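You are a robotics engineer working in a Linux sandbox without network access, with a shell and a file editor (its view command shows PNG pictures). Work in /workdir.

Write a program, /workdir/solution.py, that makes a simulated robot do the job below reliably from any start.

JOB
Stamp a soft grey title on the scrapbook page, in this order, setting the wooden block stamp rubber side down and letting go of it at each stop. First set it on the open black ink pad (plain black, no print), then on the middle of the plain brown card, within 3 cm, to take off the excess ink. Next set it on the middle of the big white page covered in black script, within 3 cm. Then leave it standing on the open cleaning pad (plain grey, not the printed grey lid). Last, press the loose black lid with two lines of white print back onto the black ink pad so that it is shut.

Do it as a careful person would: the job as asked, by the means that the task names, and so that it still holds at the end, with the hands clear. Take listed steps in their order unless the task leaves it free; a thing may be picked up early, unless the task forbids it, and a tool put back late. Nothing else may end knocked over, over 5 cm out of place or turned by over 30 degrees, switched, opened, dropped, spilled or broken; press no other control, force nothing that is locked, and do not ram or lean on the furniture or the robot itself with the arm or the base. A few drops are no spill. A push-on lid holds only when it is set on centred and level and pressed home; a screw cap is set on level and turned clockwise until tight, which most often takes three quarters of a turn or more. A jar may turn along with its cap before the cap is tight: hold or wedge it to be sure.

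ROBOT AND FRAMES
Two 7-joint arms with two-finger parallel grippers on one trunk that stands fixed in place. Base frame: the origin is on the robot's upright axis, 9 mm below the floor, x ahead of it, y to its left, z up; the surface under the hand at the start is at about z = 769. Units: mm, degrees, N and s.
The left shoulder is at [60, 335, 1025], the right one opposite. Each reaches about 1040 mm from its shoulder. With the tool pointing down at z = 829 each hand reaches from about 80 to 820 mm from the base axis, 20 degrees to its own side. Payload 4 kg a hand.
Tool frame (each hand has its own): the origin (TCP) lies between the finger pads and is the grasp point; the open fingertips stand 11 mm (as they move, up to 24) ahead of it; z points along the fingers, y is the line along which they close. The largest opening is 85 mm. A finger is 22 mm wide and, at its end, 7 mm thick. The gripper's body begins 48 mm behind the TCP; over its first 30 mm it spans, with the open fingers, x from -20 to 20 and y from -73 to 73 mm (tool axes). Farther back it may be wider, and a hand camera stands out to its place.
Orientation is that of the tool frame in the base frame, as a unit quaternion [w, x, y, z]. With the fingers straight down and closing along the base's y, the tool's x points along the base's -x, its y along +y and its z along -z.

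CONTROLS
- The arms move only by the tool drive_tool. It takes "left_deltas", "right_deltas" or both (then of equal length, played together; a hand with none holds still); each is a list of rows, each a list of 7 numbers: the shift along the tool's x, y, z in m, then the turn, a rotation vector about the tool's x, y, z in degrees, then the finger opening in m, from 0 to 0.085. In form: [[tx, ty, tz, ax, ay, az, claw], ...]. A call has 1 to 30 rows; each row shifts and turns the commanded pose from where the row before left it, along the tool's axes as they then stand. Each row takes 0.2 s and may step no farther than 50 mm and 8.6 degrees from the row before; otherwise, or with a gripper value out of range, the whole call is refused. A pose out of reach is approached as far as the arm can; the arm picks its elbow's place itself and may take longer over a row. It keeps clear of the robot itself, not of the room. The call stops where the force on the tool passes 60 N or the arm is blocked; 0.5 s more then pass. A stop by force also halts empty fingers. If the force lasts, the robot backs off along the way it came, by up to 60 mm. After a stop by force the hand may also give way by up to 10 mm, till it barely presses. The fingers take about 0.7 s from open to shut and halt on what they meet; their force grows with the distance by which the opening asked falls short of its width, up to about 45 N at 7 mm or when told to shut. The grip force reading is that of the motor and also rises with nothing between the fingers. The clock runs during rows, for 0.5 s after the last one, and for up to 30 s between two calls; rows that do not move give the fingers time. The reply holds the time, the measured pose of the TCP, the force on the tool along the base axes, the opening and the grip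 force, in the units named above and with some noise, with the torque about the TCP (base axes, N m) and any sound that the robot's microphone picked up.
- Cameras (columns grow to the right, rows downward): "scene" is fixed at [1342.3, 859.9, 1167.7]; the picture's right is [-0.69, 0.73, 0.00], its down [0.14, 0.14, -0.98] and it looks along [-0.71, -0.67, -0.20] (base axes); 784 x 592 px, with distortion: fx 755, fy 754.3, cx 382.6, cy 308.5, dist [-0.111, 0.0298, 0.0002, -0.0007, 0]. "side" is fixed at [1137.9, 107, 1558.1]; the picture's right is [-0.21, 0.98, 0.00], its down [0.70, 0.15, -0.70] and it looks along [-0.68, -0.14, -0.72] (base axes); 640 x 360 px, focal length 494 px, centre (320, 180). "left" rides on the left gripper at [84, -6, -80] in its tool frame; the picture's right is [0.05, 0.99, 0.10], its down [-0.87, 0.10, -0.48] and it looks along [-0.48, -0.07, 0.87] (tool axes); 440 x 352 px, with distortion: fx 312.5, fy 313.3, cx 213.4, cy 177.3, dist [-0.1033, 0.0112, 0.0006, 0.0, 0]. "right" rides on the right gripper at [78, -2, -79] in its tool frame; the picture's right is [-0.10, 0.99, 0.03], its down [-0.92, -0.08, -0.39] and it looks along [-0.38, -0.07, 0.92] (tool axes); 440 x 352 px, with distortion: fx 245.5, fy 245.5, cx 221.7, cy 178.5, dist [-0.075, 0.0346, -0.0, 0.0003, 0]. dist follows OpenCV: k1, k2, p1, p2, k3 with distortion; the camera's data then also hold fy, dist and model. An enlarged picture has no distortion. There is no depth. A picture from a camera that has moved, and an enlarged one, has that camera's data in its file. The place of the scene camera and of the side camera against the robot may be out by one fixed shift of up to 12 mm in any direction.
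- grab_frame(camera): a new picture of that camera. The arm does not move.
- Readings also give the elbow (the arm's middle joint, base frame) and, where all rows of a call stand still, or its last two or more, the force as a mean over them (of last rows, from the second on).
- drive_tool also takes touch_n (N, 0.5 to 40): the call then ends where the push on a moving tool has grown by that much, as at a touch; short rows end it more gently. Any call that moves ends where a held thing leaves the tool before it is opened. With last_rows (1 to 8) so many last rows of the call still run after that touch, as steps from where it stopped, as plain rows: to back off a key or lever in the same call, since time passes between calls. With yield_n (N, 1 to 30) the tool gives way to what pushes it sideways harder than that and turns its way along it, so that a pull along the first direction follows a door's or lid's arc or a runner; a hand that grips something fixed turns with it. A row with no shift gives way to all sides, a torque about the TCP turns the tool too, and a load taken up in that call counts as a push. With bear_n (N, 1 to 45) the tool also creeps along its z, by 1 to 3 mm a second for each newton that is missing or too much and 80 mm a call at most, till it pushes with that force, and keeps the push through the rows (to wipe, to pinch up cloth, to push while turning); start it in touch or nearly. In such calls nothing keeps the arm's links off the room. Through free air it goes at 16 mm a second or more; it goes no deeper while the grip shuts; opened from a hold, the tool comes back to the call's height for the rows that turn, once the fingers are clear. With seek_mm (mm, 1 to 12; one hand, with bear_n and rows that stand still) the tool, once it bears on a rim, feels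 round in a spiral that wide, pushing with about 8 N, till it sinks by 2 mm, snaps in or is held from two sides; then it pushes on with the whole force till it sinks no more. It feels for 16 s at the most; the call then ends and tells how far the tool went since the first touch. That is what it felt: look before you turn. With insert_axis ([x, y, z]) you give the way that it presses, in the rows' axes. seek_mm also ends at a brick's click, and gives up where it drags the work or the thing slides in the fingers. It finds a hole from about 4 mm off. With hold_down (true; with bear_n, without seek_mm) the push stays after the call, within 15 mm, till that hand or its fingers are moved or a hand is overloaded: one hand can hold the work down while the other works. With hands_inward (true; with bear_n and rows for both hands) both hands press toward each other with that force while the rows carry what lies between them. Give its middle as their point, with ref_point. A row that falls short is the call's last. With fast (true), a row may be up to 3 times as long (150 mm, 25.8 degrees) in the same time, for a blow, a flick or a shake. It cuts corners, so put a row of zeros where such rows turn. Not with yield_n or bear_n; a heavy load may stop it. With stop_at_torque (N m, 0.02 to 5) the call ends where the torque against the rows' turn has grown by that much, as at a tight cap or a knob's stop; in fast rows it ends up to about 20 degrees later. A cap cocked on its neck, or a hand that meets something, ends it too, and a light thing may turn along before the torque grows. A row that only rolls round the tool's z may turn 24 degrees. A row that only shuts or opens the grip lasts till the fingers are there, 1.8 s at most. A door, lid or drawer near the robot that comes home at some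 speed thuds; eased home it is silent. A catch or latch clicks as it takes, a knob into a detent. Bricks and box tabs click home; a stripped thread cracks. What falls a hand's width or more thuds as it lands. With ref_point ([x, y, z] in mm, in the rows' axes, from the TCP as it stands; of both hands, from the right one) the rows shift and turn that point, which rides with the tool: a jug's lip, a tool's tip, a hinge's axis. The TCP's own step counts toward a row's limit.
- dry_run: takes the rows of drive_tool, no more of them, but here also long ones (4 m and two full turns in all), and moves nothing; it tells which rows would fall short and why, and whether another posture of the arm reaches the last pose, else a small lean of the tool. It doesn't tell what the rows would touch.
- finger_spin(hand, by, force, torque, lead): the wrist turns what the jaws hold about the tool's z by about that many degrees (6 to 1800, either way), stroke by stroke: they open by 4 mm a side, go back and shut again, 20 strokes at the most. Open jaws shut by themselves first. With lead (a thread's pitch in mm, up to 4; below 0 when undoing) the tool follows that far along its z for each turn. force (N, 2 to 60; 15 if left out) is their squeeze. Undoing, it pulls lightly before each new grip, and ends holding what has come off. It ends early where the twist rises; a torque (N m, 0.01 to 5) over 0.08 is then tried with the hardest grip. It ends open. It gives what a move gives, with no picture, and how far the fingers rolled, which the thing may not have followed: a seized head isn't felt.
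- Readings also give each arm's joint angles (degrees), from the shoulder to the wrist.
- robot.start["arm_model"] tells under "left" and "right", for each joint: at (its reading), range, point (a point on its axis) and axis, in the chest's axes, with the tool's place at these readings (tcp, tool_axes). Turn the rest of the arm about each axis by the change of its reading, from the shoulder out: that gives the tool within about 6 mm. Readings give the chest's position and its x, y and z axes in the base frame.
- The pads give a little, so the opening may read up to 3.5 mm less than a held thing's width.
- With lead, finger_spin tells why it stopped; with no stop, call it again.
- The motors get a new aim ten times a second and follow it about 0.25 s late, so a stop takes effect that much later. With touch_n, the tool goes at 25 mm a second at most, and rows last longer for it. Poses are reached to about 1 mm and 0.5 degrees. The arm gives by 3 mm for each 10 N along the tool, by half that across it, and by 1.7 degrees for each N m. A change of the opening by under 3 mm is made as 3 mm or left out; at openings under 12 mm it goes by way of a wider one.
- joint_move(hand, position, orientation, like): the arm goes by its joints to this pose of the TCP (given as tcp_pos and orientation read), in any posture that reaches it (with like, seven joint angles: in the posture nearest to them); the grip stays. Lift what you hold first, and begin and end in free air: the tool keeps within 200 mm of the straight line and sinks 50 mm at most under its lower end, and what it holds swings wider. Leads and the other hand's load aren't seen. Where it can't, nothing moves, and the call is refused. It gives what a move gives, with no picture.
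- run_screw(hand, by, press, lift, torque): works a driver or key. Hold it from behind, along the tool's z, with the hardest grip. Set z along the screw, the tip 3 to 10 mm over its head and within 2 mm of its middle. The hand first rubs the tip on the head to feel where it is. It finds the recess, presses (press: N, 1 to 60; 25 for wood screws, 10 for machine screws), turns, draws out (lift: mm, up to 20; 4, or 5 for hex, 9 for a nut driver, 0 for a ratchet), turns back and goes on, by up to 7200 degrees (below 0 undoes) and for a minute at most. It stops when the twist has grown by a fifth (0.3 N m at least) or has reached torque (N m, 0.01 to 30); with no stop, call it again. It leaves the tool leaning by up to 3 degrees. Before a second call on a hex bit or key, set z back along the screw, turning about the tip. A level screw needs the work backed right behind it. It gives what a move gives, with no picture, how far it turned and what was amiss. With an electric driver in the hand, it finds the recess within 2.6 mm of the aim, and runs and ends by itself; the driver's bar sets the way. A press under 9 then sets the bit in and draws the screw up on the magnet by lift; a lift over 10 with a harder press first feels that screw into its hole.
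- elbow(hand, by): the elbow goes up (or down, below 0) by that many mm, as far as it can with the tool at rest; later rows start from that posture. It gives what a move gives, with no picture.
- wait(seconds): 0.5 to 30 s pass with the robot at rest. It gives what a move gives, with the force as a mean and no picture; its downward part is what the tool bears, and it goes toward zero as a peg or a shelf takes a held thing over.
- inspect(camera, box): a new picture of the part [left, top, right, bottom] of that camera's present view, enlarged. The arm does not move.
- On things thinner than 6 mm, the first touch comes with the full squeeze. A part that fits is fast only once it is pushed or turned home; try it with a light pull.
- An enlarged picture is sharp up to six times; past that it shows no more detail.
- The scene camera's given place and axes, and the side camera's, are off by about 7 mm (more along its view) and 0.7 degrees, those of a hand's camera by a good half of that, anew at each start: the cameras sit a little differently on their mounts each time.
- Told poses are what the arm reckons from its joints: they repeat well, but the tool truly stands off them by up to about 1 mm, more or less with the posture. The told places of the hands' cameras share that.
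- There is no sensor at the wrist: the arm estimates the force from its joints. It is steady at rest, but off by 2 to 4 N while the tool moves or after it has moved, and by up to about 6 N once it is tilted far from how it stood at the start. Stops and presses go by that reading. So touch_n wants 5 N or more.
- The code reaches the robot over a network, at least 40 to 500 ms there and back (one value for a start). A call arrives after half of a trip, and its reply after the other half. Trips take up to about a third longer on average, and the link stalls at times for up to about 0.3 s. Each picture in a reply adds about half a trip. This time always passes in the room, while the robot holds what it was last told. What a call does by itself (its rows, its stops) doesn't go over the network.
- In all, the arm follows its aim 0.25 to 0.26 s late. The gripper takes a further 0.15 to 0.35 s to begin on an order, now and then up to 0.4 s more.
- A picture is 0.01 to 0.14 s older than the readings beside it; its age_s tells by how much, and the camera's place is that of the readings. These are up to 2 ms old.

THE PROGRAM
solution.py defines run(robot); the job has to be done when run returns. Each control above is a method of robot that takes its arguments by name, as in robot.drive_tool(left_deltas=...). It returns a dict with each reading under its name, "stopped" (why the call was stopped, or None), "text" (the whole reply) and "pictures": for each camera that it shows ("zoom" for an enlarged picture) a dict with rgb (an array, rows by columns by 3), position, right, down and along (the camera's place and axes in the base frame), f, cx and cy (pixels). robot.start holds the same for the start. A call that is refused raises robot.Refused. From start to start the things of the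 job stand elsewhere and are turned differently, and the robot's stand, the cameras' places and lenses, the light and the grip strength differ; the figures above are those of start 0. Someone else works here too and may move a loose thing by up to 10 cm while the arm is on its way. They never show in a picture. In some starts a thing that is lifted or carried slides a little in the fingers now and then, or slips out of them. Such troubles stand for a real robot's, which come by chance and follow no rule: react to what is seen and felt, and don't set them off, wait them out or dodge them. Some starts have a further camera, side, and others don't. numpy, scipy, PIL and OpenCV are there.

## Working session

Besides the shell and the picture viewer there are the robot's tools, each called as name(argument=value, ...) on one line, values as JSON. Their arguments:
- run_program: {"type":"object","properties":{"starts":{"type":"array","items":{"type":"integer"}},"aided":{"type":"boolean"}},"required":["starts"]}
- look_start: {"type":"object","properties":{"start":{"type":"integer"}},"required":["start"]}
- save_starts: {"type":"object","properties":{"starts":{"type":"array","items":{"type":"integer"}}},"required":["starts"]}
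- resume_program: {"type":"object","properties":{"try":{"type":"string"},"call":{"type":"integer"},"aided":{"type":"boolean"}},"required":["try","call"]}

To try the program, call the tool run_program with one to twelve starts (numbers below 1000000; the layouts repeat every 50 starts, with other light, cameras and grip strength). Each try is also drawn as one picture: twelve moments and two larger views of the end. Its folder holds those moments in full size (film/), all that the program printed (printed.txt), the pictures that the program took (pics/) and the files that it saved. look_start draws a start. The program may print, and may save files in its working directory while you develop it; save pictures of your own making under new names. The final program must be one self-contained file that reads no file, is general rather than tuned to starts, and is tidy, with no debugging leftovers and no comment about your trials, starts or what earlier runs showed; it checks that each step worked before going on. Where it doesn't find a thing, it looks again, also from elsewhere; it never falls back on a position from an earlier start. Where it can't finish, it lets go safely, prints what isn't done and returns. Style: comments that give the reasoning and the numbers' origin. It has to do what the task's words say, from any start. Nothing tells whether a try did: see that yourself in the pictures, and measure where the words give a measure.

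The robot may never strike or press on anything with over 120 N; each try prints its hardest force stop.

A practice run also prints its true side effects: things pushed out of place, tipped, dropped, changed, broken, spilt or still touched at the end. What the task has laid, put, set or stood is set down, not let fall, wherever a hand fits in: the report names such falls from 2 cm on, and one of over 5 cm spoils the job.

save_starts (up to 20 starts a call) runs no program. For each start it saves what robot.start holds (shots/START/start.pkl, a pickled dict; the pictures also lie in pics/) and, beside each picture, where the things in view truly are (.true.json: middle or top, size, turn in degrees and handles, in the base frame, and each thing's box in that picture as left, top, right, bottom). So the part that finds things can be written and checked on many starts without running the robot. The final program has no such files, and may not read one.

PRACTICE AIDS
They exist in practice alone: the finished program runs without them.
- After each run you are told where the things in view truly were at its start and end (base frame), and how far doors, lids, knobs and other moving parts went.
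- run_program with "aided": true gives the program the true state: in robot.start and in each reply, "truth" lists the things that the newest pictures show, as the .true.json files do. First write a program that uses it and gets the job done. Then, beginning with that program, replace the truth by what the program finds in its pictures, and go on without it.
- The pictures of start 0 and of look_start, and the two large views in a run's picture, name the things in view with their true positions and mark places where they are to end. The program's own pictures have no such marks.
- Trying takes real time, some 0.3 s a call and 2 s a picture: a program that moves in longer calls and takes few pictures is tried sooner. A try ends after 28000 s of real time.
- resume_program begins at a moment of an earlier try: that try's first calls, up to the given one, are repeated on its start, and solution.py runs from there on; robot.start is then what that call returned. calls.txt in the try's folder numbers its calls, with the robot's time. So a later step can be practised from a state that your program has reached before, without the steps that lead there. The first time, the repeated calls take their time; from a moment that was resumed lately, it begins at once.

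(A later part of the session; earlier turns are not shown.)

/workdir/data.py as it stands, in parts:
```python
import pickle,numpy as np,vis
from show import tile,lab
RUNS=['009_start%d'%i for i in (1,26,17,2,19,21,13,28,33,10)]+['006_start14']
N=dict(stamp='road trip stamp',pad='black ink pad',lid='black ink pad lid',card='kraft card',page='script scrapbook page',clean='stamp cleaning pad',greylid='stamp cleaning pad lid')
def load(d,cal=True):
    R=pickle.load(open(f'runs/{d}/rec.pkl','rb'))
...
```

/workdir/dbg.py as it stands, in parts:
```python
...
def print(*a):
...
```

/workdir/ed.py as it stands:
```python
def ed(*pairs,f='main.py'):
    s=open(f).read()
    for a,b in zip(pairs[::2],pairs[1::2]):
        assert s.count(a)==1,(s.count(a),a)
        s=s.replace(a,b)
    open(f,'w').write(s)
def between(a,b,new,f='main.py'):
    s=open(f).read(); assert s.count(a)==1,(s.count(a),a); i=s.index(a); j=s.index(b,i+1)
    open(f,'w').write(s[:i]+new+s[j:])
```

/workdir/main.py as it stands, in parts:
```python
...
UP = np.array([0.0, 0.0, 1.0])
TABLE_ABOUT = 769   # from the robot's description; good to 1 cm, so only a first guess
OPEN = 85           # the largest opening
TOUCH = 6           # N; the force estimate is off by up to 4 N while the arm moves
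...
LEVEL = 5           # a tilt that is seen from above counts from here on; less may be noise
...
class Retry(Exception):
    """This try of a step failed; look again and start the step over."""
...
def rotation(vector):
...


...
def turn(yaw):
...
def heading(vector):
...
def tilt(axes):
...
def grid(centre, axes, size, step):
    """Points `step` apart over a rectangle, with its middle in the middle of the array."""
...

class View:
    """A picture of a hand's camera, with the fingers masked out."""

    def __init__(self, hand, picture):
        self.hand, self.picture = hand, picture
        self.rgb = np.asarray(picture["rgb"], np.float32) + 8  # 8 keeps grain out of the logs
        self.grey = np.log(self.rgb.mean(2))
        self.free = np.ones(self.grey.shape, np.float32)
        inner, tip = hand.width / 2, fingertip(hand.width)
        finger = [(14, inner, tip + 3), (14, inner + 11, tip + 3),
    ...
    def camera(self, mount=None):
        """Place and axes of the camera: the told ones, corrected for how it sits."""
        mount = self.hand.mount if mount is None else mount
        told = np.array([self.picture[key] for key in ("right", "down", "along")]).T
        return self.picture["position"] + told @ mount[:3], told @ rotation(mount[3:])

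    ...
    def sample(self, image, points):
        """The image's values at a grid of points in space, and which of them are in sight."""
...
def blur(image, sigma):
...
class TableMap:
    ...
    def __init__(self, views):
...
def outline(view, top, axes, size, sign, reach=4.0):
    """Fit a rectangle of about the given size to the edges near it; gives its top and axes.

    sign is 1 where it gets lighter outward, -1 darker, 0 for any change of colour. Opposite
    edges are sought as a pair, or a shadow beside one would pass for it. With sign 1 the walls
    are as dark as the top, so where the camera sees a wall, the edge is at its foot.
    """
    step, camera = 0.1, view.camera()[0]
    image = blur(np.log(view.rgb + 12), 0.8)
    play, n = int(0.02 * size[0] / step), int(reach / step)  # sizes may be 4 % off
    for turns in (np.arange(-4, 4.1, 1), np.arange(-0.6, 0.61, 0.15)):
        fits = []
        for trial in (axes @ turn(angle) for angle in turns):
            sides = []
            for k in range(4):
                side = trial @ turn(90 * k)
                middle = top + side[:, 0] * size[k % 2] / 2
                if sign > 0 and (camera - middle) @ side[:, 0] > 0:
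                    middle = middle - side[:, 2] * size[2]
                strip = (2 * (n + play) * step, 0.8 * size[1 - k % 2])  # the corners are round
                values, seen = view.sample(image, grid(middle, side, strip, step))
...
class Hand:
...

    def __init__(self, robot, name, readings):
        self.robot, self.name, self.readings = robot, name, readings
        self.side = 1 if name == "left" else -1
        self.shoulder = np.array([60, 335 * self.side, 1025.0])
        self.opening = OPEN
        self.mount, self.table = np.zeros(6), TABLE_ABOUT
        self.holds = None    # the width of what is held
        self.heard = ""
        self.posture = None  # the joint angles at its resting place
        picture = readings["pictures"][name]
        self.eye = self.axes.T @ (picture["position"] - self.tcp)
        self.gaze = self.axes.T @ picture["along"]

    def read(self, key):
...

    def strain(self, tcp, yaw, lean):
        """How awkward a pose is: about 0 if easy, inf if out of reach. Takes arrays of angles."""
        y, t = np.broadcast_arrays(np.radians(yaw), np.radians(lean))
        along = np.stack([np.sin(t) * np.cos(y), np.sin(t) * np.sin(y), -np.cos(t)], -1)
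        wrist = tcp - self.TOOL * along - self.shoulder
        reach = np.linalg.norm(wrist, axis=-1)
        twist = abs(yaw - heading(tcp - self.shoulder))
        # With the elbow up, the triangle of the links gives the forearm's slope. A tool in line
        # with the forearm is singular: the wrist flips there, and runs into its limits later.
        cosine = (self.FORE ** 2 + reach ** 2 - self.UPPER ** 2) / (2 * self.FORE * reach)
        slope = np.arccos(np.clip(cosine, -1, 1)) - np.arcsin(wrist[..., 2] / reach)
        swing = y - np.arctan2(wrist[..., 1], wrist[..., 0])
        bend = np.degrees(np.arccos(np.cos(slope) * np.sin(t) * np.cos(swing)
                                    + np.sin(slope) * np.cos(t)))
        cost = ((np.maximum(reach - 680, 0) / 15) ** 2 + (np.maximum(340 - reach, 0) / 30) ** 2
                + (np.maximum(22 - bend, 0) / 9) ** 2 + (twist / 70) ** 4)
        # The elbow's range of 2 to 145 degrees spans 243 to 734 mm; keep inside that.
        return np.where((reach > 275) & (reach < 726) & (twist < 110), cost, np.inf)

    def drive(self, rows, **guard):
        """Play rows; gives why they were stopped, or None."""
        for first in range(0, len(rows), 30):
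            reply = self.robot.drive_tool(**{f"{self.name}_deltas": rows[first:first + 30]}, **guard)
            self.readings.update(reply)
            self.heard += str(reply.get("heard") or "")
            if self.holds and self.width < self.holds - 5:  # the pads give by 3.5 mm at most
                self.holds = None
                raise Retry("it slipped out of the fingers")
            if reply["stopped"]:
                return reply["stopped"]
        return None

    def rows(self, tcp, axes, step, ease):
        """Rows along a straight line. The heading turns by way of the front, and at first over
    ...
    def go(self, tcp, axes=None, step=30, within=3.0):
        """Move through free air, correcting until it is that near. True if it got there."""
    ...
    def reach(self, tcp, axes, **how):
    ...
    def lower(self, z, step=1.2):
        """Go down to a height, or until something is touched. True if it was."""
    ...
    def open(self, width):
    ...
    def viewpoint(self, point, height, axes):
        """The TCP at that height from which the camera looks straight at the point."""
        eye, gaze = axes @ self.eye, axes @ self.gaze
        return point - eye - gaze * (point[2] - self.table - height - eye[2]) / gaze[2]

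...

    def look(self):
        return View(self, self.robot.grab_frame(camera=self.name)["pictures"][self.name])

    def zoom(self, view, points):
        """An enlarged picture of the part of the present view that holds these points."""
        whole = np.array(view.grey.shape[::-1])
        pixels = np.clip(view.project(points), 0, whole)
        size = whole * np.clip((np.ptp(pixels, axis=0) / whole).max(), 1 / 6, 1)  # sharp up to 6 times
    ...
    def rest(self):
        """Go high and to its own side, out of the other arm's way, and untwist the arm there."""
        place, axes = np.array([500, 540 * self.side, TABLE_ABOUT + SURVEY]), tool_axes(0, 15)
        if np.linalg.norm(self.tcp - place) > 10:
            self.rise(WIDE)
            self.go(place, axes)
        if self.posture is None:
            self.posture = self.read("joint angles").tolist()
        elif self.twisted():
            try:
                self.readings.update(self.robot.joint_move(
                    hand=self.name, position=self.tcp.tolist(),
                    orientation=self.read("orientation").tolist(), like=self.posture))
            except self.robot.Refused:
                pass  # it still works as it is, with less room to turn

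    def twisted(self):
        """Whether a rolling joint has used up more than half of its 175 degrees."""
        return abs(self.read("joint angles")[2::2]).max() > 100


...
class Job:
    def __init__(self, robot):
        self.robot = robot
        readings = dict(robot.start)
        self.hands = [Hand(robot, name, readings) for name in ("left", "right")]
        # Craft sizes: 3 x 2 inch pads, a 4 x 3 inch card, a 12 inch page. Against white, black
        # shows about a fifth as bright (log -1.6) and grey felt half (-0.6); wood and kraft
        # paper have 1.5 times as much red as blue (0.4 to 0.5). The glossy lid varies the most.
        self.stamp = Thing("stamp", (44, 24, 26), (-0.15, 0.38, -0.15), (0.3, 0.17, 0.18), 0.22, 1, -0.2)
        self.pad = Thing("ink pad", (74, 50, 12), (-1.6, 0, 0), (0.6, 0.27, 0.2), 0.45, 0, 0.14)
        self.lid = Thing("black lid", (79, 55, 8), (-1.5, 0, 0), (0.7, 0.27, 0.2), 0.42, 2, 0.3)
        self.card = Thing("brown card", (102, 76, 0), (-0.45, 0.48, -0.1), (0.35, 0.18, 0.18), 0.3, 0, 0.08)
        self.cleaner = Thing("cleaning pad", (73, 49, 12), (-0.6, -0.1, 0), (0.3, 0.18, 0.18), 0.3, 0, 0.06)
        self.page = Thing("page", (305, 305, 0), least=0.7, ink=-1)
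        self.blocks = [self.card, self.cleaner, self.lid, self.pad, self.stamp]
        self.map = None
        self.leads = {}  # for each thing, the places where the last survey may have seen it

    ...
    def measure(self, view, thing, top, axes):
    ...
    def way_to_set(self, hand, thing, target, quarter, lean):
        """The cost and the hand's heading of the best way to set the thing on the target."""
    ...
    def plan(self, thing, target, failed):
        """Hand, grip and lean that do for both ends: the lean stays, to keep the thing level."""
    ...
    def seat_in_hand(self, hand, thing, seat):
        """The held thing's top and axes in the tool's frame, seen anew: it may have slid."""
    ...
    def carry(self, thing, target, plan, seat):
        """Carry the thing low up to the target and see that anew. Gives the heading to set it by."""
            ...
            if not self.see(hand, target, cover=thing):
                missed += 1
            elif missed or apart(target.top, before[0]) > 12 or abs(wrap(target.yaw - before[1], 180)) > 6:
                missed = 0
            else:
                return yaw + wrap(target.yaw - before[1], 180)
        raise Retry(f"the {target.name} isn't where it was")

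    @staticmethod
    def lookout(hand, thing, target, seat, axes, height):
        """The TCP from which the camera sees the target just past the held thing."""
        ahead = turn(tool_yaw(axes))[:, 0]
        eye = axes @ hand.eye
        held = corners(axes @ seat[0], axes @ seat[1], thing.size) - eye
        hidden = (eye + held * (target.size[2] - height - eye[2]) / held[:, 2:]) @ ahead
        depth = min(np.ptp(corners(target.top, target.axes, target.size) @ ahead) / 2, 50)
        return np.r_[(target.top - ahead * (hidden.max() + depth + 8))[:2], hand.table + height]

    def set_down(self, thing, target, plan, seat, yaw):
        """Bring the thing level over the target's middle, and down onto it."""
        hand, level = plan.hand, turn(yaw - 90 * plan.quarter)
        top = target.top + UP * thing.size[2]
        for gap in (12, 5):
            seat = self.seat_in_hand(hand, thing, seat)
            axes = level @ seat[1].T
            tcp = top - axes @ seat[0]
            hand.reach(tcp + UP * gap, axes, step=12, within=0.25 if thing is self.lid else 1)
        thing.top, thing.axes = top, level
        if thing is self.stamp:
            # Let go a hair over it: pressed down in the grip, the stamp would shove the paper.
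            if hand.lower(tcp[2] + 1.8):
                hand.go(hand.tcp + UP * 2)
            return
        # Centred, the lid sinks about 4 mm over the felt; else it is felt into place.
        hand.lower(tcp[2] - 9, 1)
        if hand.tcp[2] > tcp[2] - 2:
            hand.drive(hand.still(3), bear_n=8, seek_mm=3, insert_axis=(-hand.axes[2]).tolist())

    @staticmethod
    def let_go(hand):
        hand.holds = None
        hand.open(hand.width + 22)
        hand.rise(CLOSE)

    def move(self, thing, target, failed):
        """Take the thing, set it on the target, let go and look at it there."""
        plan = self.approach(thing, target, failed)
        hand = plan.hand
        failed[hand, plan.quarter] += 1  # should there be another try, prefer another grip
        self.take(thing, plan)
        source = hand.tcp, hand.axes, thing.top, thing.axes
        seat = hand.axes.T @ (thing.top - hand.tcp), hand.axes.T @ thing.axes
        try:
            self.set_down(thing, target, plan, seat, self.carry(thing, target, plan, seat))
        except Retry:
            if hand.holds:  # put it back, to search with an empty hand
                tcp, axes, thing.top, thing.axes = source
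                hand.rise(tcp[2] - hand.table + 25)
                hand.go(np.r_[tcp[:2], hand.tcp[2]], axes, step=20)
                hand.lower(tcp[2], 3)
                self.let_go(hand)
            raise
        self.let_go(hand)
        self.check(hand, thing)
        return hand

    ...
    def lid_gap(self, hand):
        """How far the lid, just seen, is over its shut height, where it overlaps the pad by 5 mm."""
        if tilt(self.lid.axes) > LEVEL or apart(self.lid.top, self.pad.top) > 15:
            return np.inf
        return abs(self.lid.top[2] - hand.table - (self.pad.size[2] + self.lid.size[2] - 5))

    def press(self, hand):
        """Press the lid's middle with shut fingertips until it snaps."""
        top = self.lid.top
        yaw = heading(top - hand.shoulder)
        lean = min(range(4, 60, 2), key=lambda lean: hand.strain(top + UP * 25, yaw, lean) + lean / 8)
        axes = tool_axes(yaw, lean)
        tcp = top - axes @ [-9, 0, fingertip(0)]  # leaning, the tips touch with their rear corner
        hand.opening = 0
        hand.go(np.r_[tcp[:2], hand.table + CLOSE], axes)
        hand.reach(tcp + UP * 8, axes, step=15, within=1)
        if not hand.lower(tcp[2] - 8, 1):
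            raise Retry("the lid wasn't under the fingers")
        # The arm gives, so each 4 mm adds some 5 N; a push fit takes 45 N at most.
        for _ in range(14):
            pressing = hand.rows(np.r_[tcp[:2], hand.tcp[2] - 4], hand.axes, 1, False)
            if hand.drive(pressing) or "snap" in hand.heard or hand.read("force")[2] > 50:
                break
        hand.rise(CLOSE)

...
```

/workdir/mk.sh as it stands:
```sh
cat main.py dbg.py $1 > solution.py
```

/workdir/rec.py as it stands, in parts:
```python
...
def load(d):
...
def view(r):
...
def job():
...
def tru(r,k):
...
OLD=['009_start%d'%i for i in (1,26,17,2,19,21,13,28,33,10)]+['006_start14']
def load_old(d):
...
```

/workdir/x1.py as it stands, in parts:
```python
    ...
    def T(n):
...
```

resume_program(try="012_start1", call=200, aided=true)

```text
start 1: the program ran to its end; ended at 488 s after 126 calls; force stops 0; side effects: ink black/cap is still touched; picture: runs/015_start1/film.png
truly, at the start (base frame, mm): road trip stamp middle [585.0, 20.0, 779.0], turned -163.0 degrees; black ink pad middle [729.0, -30.0, 772.0], turned 59.0 degrees; kraft card middle [599.0, -466.0, 766.0], its own corners [[547.0, -430.0, 766.0], [550.0, -506.0, 766.0], [651.0, -502.0, 766.0], [648.0, -426.0, 766.0]], 100% lying open; script scrapbook page middle [670.0, -248.0, 766.0], its own corners [[518.0, -95.0, 766.0], [517.0, -400.0, 766.0], [822.0, -401.0, 766.0], [823.0, -96.0, 766.0]], 100% lying open; stamp cleaning pad middle [808.0, -281.0, 772.0], turned 123.0 degrees; mint card middle [543.0, 155.0, 766.0], its own corners [[491.0, 190.0, 766.0], [494.0, 114.0, 766.0], [596.0, 119.0, 766.0], [592.0, 195.0, 766.0]], 100% lying open; paper burnisher middle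 [565.0, 69.0, 769.0], turned 2.0 degrees; glue stick cap middle [641.0, 309.0, 845.0], turned -114.0 degrees; ink dauber middle [495.0, 320.0, 794.0], turned -90.0 degrees; glue stick middle [641.0, 309.0, 806.0], turned -114.0 degrees; pink dotted paper middle [707.0, 172.0, 767.0], its own corners [[623.0, 241.0, 767.0], [638.0, 89.0, 767.0], [790.0, 104.0, 767.0], [775.0, 256.0, 767.0]], 100% lying open; green sprig paper middle [713.0, 180.0, 766.0], its own corners [[636.0, 256.0, 766.0], [637.0, 103.0, 766.0], [790.0, 105.0, 766.0], [788.0, 257.0, 766.0]], 100% lying open; yellow check paper middle [719.0, 188.0, 766.0], its own corners [[649.0, 270.0, 766.0], [637.0, 118.0, 766.0], [789.0, 106.0, 766.0], [801.0, 258.0, 766.0]], 100% lying open; embossing crank middle [723.0, 345.0, 889.0], turned to 0.0 degrees (shut 0.0, open 1440.0); embossing folder's lid middle [611.0, 443.0, 804.0], turned to -0.0 degrees (shut 0.0, open 110.0); embossing folder middle [614.0, 444.0, 799.0], slid to 0.0 (shut 0.0, open 200.0)
truly, at the end (base frame, mm): road trip stamp middle [809.0, -282.0, 791.0], turned 144.0 degrees; black ink pad middle [724.0, -30.0, 772.0], turned 60.0 degrees; kraft card middle [599.0, -466.0, 766.0], its own corners [[547.0, -430.0, 766.0], [550.0, -506.0, 766.0], [651.0, -502.0, 766.0], [648.0, -426.0, 766.0]], 100% lying open; script scrapbook page middle [670.0, -248.0, 766.0], its own corners [[518.0, -95.0, 766.0], [517.0, -400.0, 766.0], [822.0, -401.0, 766.0], [823.0, -96.0, 766.0]], 100% lying open; stamp cleaning pad middle [808.0, -281.0, 772.0], turned 123.0 degrees; black ink pad lid middle [726.0, -31.0, 796.0], turned -121.0 degrees; paper burnisher middle [565.0, 69.0, 769.0], turned 2.0 degrees; pink dotted paper middle [707.0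, 172.0, 767.0], its own corners [[623.0, 241.0, 767.0], [638.0, 89.0, 767.0], [790.0, 104.0, 767.0], [775.0, 256.0, 767.0]], 100% lying open; green sprig paper middle [713.0, 180.0, 766.0], its own corners [[636.0, 256.0, 766.0], [637.0, 103.0, 766.0], [790.0, 105.0, 766.0], [788.0, 257.0, 766.0]], 100% lying open; yellow check paper middle [719.0, 188.0, 766.0], its own corners [[649.0, 270.0, 766.0], [637.0, 118.0, 766.0], [789.0, 106.0, 766.0], [801.0, 258.0, 766.0]], 100% lying open; teal ink pad lid middle [947.0, -103.0, 777.0], turned -90.0 degrees; teal ink pad middle [947.0, -103.0, 772.0], turned -90.0 degrees; mint card middle [543.0, 155.0, 766.0], its own corners [[491.0, 190.0, 766.0], [494.0, 114.0, 766.0], [596.0, 119.0, 766.0], [592.0, 195.0, 766.0]], 100% lying open; paper pad's cover middle [898.0, 167.0, 772.0], turned to -0.0 degrees (shut 0.0, open 180.0); teal dotted pad sheet middle [898.0, 167.0, 769.0], its own corners [[823.0, 244.0, 769.0], [822.0, 91.0, 769.0], [973.0, 90.0, 770.0], [974.0, 243.0, 770.0]], 100% lying open; blue check pad sheet middle [898.0, 167.0, 769.0], its own corners [[823.0, 244.0, 769.0], [822.0, 91.0, 769.0], [973.0, 90.0, 770.0], [974.0, 243.0, 770.0]], 100% lying open
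truly, parts that move: embossing crank turns from 0 (shut) to 1440 (open) degrees: 0 at the start, 0 to 0 on the way, 0 at the end; embossing folder's lid turns from 0 (shut) to 110 (open) degrees: -0 at the start, -0 to -0 on the way, -0 at the end; embossing folder slides from 0 (shut) to 200 (open) mm: 0 at the start, 0 to 0 on the way, 0 at the end; paper pad's cover turns from 0 (shut) to 180 (open) degrees: -0 at the start, -0 to -0 on the way, -0 at the end
[1 1 0] [ 0.5 -0.9 -0.6] -1.5 [False, False, False] sunk 2.6 pad moved [-2.53 -1.61  0.  ] [0. 0. 4.] 1
[-1 -1  0] [1.3 1.7 0.1] 0.7 [False, False, False] sunk 3.2 pad moved [0.67 2.75 0.  ] [1. 0. 4.] 1
[ 1 -1  0] [0.2 1.7 0.4] -1.5 [False, False, False] sunk 3.8 pad moved [-5.22  2.61  0.  ] [0. 0. 4.] 1
[-1  1  0] [ 1.4 -1.9  0.3] -1.0 [False, False, False] sunk 3.7 pad moved [ 3.31 -1.43  0.  ] [0. 0. 4.] 1
[1 1 0] [ 1.5  0.2 -0.3] -0.2 [False, False, False] sunk 3.1 pad moved [-3.35 -2.19  0.  ] [0. 1. 4.] 0
[-1 -1  0] [-1.9 -1.5  0.2] 0.4 [False, False, False] sunk 3.8 pad moved [5.6  2.39 0.  ] [1. 1. 4.] 1
[ 1 -1  0] [ 0.5 -0.5  0.7] 1.4 [False, False, False] sunk 3.9 pad moved [-3.4  3.8  0. ] [0. 1. 4.] 1
[-1  1  0] [0.7 0.6 0.3] -0.3 [False, False, False] sunk 3.5 pad moved [ 1.52 -2.59  0.  ] [0. 0. 4.] 1
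[1 1 0] [-1.5  0.9  0. ] -0.6 [False, False, False] sunk 3.8 pad moved [-3.29 -4.26  0.  ] [0. 0. 4.] 0
[-1 -1  0] [-0.1  1.6  0.6] -0.4 [False, False, False] sunk 4.3 pad moved [1.57 3.24 0.  ] [0. 1. 4.] 0
[ 1 -1  0] [ 0.3 -0.7  0.1] -0.5 [False, False, False] sunk 3.7 pad moved [-2.54  4.31  0.  ] [1. 1. 4.] 0
[-1  1  0] [-0.4  1.6 -0.4] 0.4 [False, False, False] sunk 0.4 pad moved [ 1.98 -3.48  0.  ] [0. 0. 7.] 1
[1 1 0] [-1.7  1.3  0.4] -0.8 [False, False, False] sunk 4.0 pad moved [-4.21 -4.72  0.  ] [1. 0. 4.] 0
[-1 -1  0] [ 1.5 -1.8 -0.2] -1.0 [False, False, False] sunk 0.3 pad moved [6.   3.61 0.  ] [ 3. -1.  7.] 3
```

```bash
cd /workdir
cat > e.py <<'E'
from ed import *
ed('''    image = blur(np.log(view.rgb + 12), 0.8)
''','''    image = blur(np.log(view.rgb + 12), 0.8)
    if sign < 0:  # nothing lighter than the inside counts, or a gleam on a rim would make an edge
        inside = view.sample(image, grid(top, axes, np.divide(size, 1.3), 2))[0]
        image = np.minimum(image, np.median(inside, (0, 1)))
''')
between('''    def __init__(self, robot, name, readings):''','''    def strain(''','''    def __init__(self, robot, name):
        self.robot, self.name = robot, name
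        self.side = 1 if name == "left" else -1
        self.shoulder = np.array([60, 335 * self.side, 1025.0])
        self.opening = OPEN
        self.mount, self.table = np.zeros(6), TABLE_ABOUT
        self.holds = None    # the width of what is held
        self.posture = None  # the joint angles at its resting place
        self.heard = ""
        self.note(robot.start)
        picture = robot.start["pictures"][name]
        self.eye = self.axes.T @ (picture["position"] - self.tcp)  # the camera in the tool's frame
        self.eye_axes = self.axes.T @ camera_axes(picture)

    def note(self, reply):
        self.tcp, orientation, self.force, self.width, self.joints = (
            np.float64(reply[f"{self.name}_{key}"])
            for key in ("tcp_pos", "orientation", "force", "width", "joint angles"))
        self.axes = Rotation.from_quat(np.roll(orientation, -1)).as_matrix()
        self.heard += str(reply.get("heard") or "")

''')
ed('''        told = np.array([self.picture[key] for key in ("right", "down", "along")]).T
''','''        told = camera_axes(self.picture)
''','''class View:
''','''def camera_axes(picture):
    return np.array([picture[key] for key in ("right", "down", "along")]).T


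class View:
''','''            self.readings.update(reply)
            self.heard += str(reply.get("heard") or "")
''','''            self.note(reply)
''','eye, gaze = axes @ self.eye, axes @ self.gaze','eye, gaze = axes @ self.eye, axes @ self.eye_axes[:, 2]',
'''    def look(self):
        return View(self, self.robot.grab_frame(camera=self.name)["pictures"][self.name])
''','''    def view(self, picture):
        # The arm may have settled by half a millimetre since its last reading.
        self.axes = Rotation.from_matrix(camera_axes(picture) @ self.eye_axes.T).as_matrix()
        self.tcp = picture["position"] - self.axes @ self.eye
        return View(self, picture)

    def look(self):
        return self.view(self.robot.grab_frame(camera=self.name)["pictures"][self.name])
''','self.posture = self.read("joint angles").tolist()','self.posture = self.joints.tolist()',
'''            try:
                self.readings.update(self.robot.joint_move(
                    hand=self.name, position=self.tcp.tolist(),
                    orientation=self.read("orientation").tolist(), like=self.posture))
''','''            orientation = np.roll(Rotation.from_matrix(self.axes).as_quat(), 1)
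            try:
                self.note(self.robot.joint_move(hand=self.name, position=self.tcp.tolist(),
                                                orientation=orientation.tolist(), like=self.posture))
''','abs(self.read("joint angles")[2::2])','abs(self.joints[2::2])',
'''        readings = dict(robot.start)
        self.hands = [Hand(robot, name, readings) for name in ("left", "right")]
''','''        self.hands = [Hand(robot, name) for name in ("left", "right")]
''','hand.read("force")[2]','hand.force[2]')
ed('''    def view(self, picture):
        # The arm may have settled by half a millimetre since its last reading.
        self.axes = Rotation.from_matrix(camera_axes(picture) @ self.eye_axes.T).as_matrix()
        self.tcp = picture["position"] - self.axes @ self.eye
        return View(self, picture)

    def look(self):
        return self.view(self.robot.grab_frame(camera=self.name)["pictures"][self.name])
''','''    def look(self):
        picture = self.robot.grab_frame(camera=self.name)["pictures"][self.name]
        # The arm may have settled a little since its last reading; the camera's place tells.
        self.axes = Rotation.from_matrix(camera_axes(picture) @ self.eye_axes.T).as_matrix()
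        self.tcp = picture["position"] - self.axes @ self.eye
        return View(self, picture)
''')
between('''    def set_down(''','''    @staticmethod
    def let_go''','''    @staticmethod
    def holding_at(seat, top, axes):
        """The tool's pose that brings the held thing to this one."""
        tool = axes @ seat[1].T
        return top - tool @ seat[0], tool

    def hover(self, hand, thing, seat, top, level):
        """Bring the held thing level just over a pose. Gives its seat, as seen there."""
        for gap in (12, 5):
            seat = self.seat_in_hand(hand, thing, seat)
            hand.reach(*self.holding_at(seat, top + UP * gap, level), step=12, within=1)
        return seat

    def set_stamp(self, hand, target, seat, level):
        stamp, top = self.stamp, target.top + UP * self.stamp.size[2]
        tcp, _ = self.holding_at(self.hover(hand, stamp, seat, top, level), top, level)
        stamp.top, stamp.axes = top, level
        # Let go a hair over it: pressed down in the grip, the stamp would shove the paper.
        if hand.lower(tcp[2] + 1.8):
            hand.go(hand.tcp + UP * 2)

    def set_lid(self, hand, pad, seat, level):
        """The lid has less play on the pad than the arm's 1 mm, so hook one corner over the rim,
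        draw it against the pad, which lines up with it, and only then lower the rest."""
        lid, top = self.lid, pad.top + UP * self.lid.size[2]
        sides = np.sign((hand.shoulder - top) @ level) * [1, 1, 0]
        corner = level @ sides
        seat = self.hover(hand, lid, seat, top + corner * 3, level)
        lid.top, lid.axes = top, level
        # Set off by 3 mm it can't sink in, so a touch gives the height of the rim.
        if not hand.lower(hand.tcp[2] - 13, 1):
            raise Retry("the ink pad wasn't under the lid")
        rim = top[2] = (hand.tcp + hand.axes @ seat[0])[2]
        # That corner dips by 5 mm, while the two next to it stay 1.5 mm over the rim.
        dipped = level @ rotation(np.degrees(np.cross(UP, 5 * sides / lid.size)))
        for out, over, axes in ((3, 2, dipped), (-1.2, 1.5, dipped), (-2, -3, level)):
            pose = self.holding_at(seat, top + corner * out + UP * over, axes)
            hand.drive(hand.rows(*pose, 1, False), touch_n=2 * TOUCH)
        hand.lower(hand.tcp[2] - 5, 0.7)
        top[2] = (hand.tcp + hand.axes @ seat[0])[2]
        if top[2] > rim - 2:  # centred, it sinks by about 4 mm before it has to be pressed
            raise Retry("it didn't sink over the rim")

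''')
ed('''            self.set_down(thing, target, plan, seat, self.carry(thing, target, plan, seat))
''','''            level = turn(self.carry(thing, target, plan, seat) - 90 * plan.quarter)
            (self.set_stamp if thing is self.stamp else self.set_lid)(hand, target, seat, level)
''','''        hand.opening = 0
''','''        hand.opening, hand.heard = 0, ""
''','if tilt(self.lid.axes) > LEVEL or apart','if tilt(self.lid.axes) > 2.2 or apart')
E
python3 e.py; cat > t1.py <<'E'
from rec import *
from main import *
R=load('012_start1'); S=[R[i] for i in (34,40,82,94,106,118)]
for d in OLD:
    Q=load_old(d); S+=[r for r in Q if r['tag']=='lidheld pad'][:1]
J=job(); rng=np.random.default_rng(0)
for r in S:
    v=view(r); top,axes=tru(r,'ink pad'); top=np.r_[top[:2],v.hand.table+12]; o=[]
    for k in range(3):
        t,a=J.measure(v,J.pad,top+np.r_[rng.uniform(-2,2,2),0],axes@turn(rng.uniform(-3,3))); o.append(np.r_[(t-top)[:2],heading((axes.T@a)[:,0])].round(1))
    print(r['hand'],r['zoom'],*o)
E
python3 t1.py
```

```text
right True [ 1.3  0.7 -0.3] [ 1.3  0.7 -0.2] [ 1.3  0.7 -0.3]
right True [ 0.9  0.  -0.3] [ 0.8  0.  -0.3] [ 0.9 -0.  -0.3]
right True [ 1.   0.2 -0.1] [ 1.   0.2 -0.1] [ 1.   0.3 -0.2]
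left True [-1.1  0.6 -0.2] [-1.2  0.6 -0.3] [-1.1  0.7 -0.3]
left True [-0.8  1.2  0.5] [-0.8  1.2  0.4] [-0.8  1.2  0.3]
right True [0.4 0.5 0. ] [0.4 0.5 0. ] [0.3 0.5 0.1]
right False [ 1.1 -0.1 -0.1] [ 1.1 -0.1 -0.1] [ 1.  -0.1 -0.2]
left False [ 0.4 -0.2 -0.1] [ 0.4 -0.3 -0.1] [ 0.4 -0.3  0. ]
right False [ 0.8 -0.5 -0.2] [ 0.8 -0.5 -0.2] [ 0.8 -0.4 -0.2]
right False [-0.3 -0.2  0.6] [-0.3 -0.3  0.6] [-0.3 -0.3  0.5]
right False [ 0.1 -0.4 -0.2] [ 0.  -0.4 -0.3] [ 0.1 -0.4 -0.2]
right False [-0.1  0.6  0.2] [-0.   0.6  0.3] [-0.1  0.6  0.3]
right False [ 0.8  0.1 -0.2] [ 0.8  0.1 -0.2] [ 0.8  0.1 -0.1]
right False [ 0.7 -0.   0.3] [0.6 0.  0.2] [0.6 0.  0.3]
right False [-0.8  0.2  0.4] [-0.7  0.2  0.3] [-0.8  0.2  0.4]
left False [ 0.3 -0.2  0.1] [ 0.4 -0.2  0. ] [ 0.4 -0.2  0. ]
```

```bash
cd /workdir && cat t_lay.py | head -20; cat > t2.py <<'E'
from rec import *
from main import *
import glob,json
def truth(s):
    T={}
    for f in glob.glob(f'shots/{s}/pics/*.true.json'):
        d=json.load(open(f)); 
        for t in (d['things'] if isinstance(d,dict) else d): T[t['name']]=t
    return T
if __name__=='__main__':
  J=job(); J.map=types.SimpleNamespace(clutter_at=lambda p:0*p[...,0]); rng=np.random.default_rng(0); bad=tot=0
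  for s in range(35):
    r={'T':truth(s)}; out=[]
    for rep in range(8):
        ok=True
        for t in J.blocks+[J.page]:
            q=tru(r,t.name)
            if q is None: ok=False; break
            t.top,t.axes=q
        if not ok: out.append('missing '+t.name); break
        if rep:
            for t in J.blocks: a=rng.uniform(0,360); t.top=t.top+turn(a)[:,0]*100; t.axes=t.axes@turn(rng.uniform(-30,30))
        for th,tg in [(J.stamp,x) for x in (J.pad,J.card,J.page,J.cleaner)]+[(J.lid,J.pad)]:
            tot+=rep>0
            try:
                p=J.plan(th,tg,Counter()); y=J.way_to_set(p.hand,th,tg,p.quarter,p.lean)[1]
                if not rep: out.append(f"{p.hand.name[0]}{p.quarter%2} {p.lean} {p.cost:.0f}")
                th.axes=turn(y-90*p.quarter)
            except GiveUp: out.append(f"X{rep}:{th.name[:3]}{th.top[:2].round()}>{tg.name[:5]}{tg.top[:2].round()}"); bad+=1
            th.top=tg.top+UP*th.size[2]
    print(s,' | '.join(out))
  print(bad,tot)
E
python3 t2.py
```

```text
import json,glob,numpy as np
from data import N
D={}
for s in range(35):
    T={}
    for f in glob.glob(f'shots/{s}/pics/*.true.json'):
        t=json.load(open(f)); t=t['things'] if isinstance(t,dict) else t
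        for x in t: T[x['name']]=x
    for a,b in (('stamp','pad'),('pad','card'),('card','page'),('page','clean'),('lid','pad')):
        if N[a] in T and N[b] in T:
            A,B=np.array(T[N[a]]['centre'][:2]),np.array(T[N[b]]['centre'][:2]); z0=T[N[a]].get('top_z') or T[N[a]]['foot_top_z'][0]
            P=A+(B-A)*np.linspace(0,1,60)[:,None]
            for n,x in T.items():
                if n in (N[a],N[b],N['stamp']) or 'size' not in x or 'foot_top_z' not in x: continue
                h=x['foot_top_z'][1]-z0
                if h<10: continue
                y=np.radians(x.get('yaw',0)); q=(P-x['centre'][:2])@np.array([[np.cos(y),-np.sin(y)],[np.sin(y),np.cos(y)]])
                d=np.linalg.norm(np.maximum(abs(q)-np.array(x['size'][:2])/2,0),axis=1).min()
                D.setdefault(n,[]).append((round(d),s,a+'>'+b,round(h)))
for n,v in D.items(): print(n,len({a[1] for a in v}),sorted(v)[:4])
0 r0 19 1 | r0 19 1 | r0 19 0 | r0 19 0 | l1 19 1
1 missing black lid
2 missing black lid
3 missing black lid
4 missing black lid
5 l0 19 0 | r0 16 1 | r0 19 0 | r0 19 2 | r1 28 2
6 missing black lid
7 missing black lid
8 r0 19 1 | r0 19 1 | r0 19 0 | r0 22 1 | l1 22 1
9 r0 16 0 | r0 16 1 | r0 19 0 | r0 19 1 | l1 22 1
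10 missing black lid
11 missing black lid
12 missing black lid
13 missing black lid
14 missing black lid
15 missing black lid
16 l0 25 2 | r1 19 2 | r0 19 1 | r0 19 0 | r1 22 1
17 missing black lid
18 missing black lid
19 missing black lid
20 missing black lid
21 missing black lid
22 missing black lid
23 missing black lid
24 missing black lid
25 missing black lid
26 missing black lid
27 missing black lid
28 missing black lid
29 missing black lid
30 missing black lid
31 missing black lid
32 missing black lid
33 missing black lid
34 missing black lid
0 175
```

```bash
cd /workdir && python3 - <<'E'
from ed import *
ed("if q is None: ok=False; break","if q is None: q=np.r_[rng.uniform(750,860),rng.uniform(-90,90),775] if t is J.lid else np.r_[rng.uniform(800,1000),rng.uniform(-400,0),775] if t is J.cleaner else np.r_[rng.uniform(500,700),rng.uniform(-100,100),775],turn(rng.uniform(0,360))",f='t2.py')
E
python3 t2.py; sh mk.sh
```

```text
0 r0 19 1 | r0 19 1 | r0 19 0 | r0 19 0 | l1 19 1
1 r0 19 1 | r0 19 1 | r0 19 0 | r0 19 1 | r1 52 6
2 r0 19 1 | r0 16 1 | r0 19 0 | r0 19 1 | r1 31 2
3 l0 19 0 | r0 19 1 | r0 19 0 | r0 19 1 | l1 37 2
4 r0 22 1 | r0 22 1 | r0 19 0 | r0 19 0 | l1 28 1
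5 l0 19 0 | r0 16 1 | r0 19 0 | r0 19 2 | r1 28 2
6 l0 19 1 | r1 19 2 | r0 19 1 | r0 19 1 | l0 25 3
7 l0 19 1 | r0 19 1 | r0 19 1 | r0 19 0 | r0 25 3
8 r0 19 1 | r0 19 1 | r0 19 0 | r0 22 1 | l1 22 1
9 r0 16 0 | r0 16 1 | r0 19 0 | r0 19 1 | l1 22 1
10 l0 19 1 | r0 16 1 | r0 19 0 | r0 22 2 | r1 28 1
11 r0 19 1 | r0 19 1 | r0 19 1 | r0 43 2 | l1 28 1 | X6:sta[ 566. -280.]>clean[1032.  -95.]
12 l0 19 1 | r0 19 1 | r0 19 1 | r0 19 0 | r1 37 2 | X4:bla[905.  83.]>ink p[ 687. -168.]
13 r1 19 2 | r0 19 1 | r0 19 1 | r0 28 2 | l1 37 2
14 l1 49 6 | l0 40 2 | l0 40 2 | l0 25 2 | l1 25 1 | X1:sta[1016.  -31.]>ink p[721. 122.] | X2:sta[1016.  -27.]>ink p[718. 120.] | X4:sta[1017.  -11.]>ink p[878.  42.] | X5:sta[997.  44.]>ink p[731. 128.]
15 l0 19 0 | r0 16 1 | r0 19 0 | r0 19 1 | r0 31 3
16 l0 25 2 | r1 19 2 | r0 19 1 | r0 19 0 | r1 22 1
17 r0 13 1 | r0 25 1 | r0 16 1 | r0 40 2 | l0 31 5
18 l0 19 0 | r0 19 1 | r0 19 0 | r0 19 0 | l0 28 3
19 l0 19 1 | r1 19 2 | r0 19 1 | r0 31 2 | l0 34 4 | X1:bla[957.  34.]>ink p[783.  66.]
20 l0 19 1 | r0 19 1 | r0 19 1 | r0 19 1 | l0 28 2
21 r0 19 1 | r0 19 1 | r0 19 0 | r0 19 1 | l0 28 4
22 l0 19 1 | r1 19 2 | r0 19 1 | r0 22 0 | l1 31 1
23 r0 19 1 | r0 19 1 | r0 19 0 | r0 19 0 | r1 25 1
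24 r0 19 1 | r0 19 1 | r0 19 1 | r0 43 2 | l1 34 1
25 r0 19 1 | r0 16 1 | r0 19 1 | r0 22 2 | r1 31 1
26 l0 19 1 | r0 19 1 | r0 19 0 | r1 55 8 | l1 25 1 | X1:sta[ 616. -205.]>clean[1085. -238.] | X5:sta[ 616. -205.]>clean[1074. -336.] | X6:sta[ 616. -205.]>clean[1055. -200.] | X7:sta[ 616. -205.]>clean[1080. -229.]
27 l0 19 1 | r0 19 2 | r0 19 1 | r0 22 1 | l1 25 1
28 l0 19 1 | r1 19 2 | r0 19 2 | r0 34 1 | r1 34 2
29 l0 19 1 | r0 16 1 | r0 19 0 | r0 40 2 | l1 25 1
30 l0 19 0 | r0 19 1 | r0 19 1 | r0 19 0 | r1 19 1
31 r0 19 1 | r0 19 1 | r0 16 1 | r0 19 1 | l1 28 1
32 r0 19 1 | r0 19 1 | r0 19 0 | r0 19 1 | l1 37 2
33 l0 19 0 | r1 19 2 | r0 19 2 | r0 31 1 | l1 31 2
34 r0 19 1 | r0 19 1 | r0 19 0 | r0 22 1 | l1 46 3 | X2:bla[802. -76.]>ink p[793.  89.]
12 1225
```

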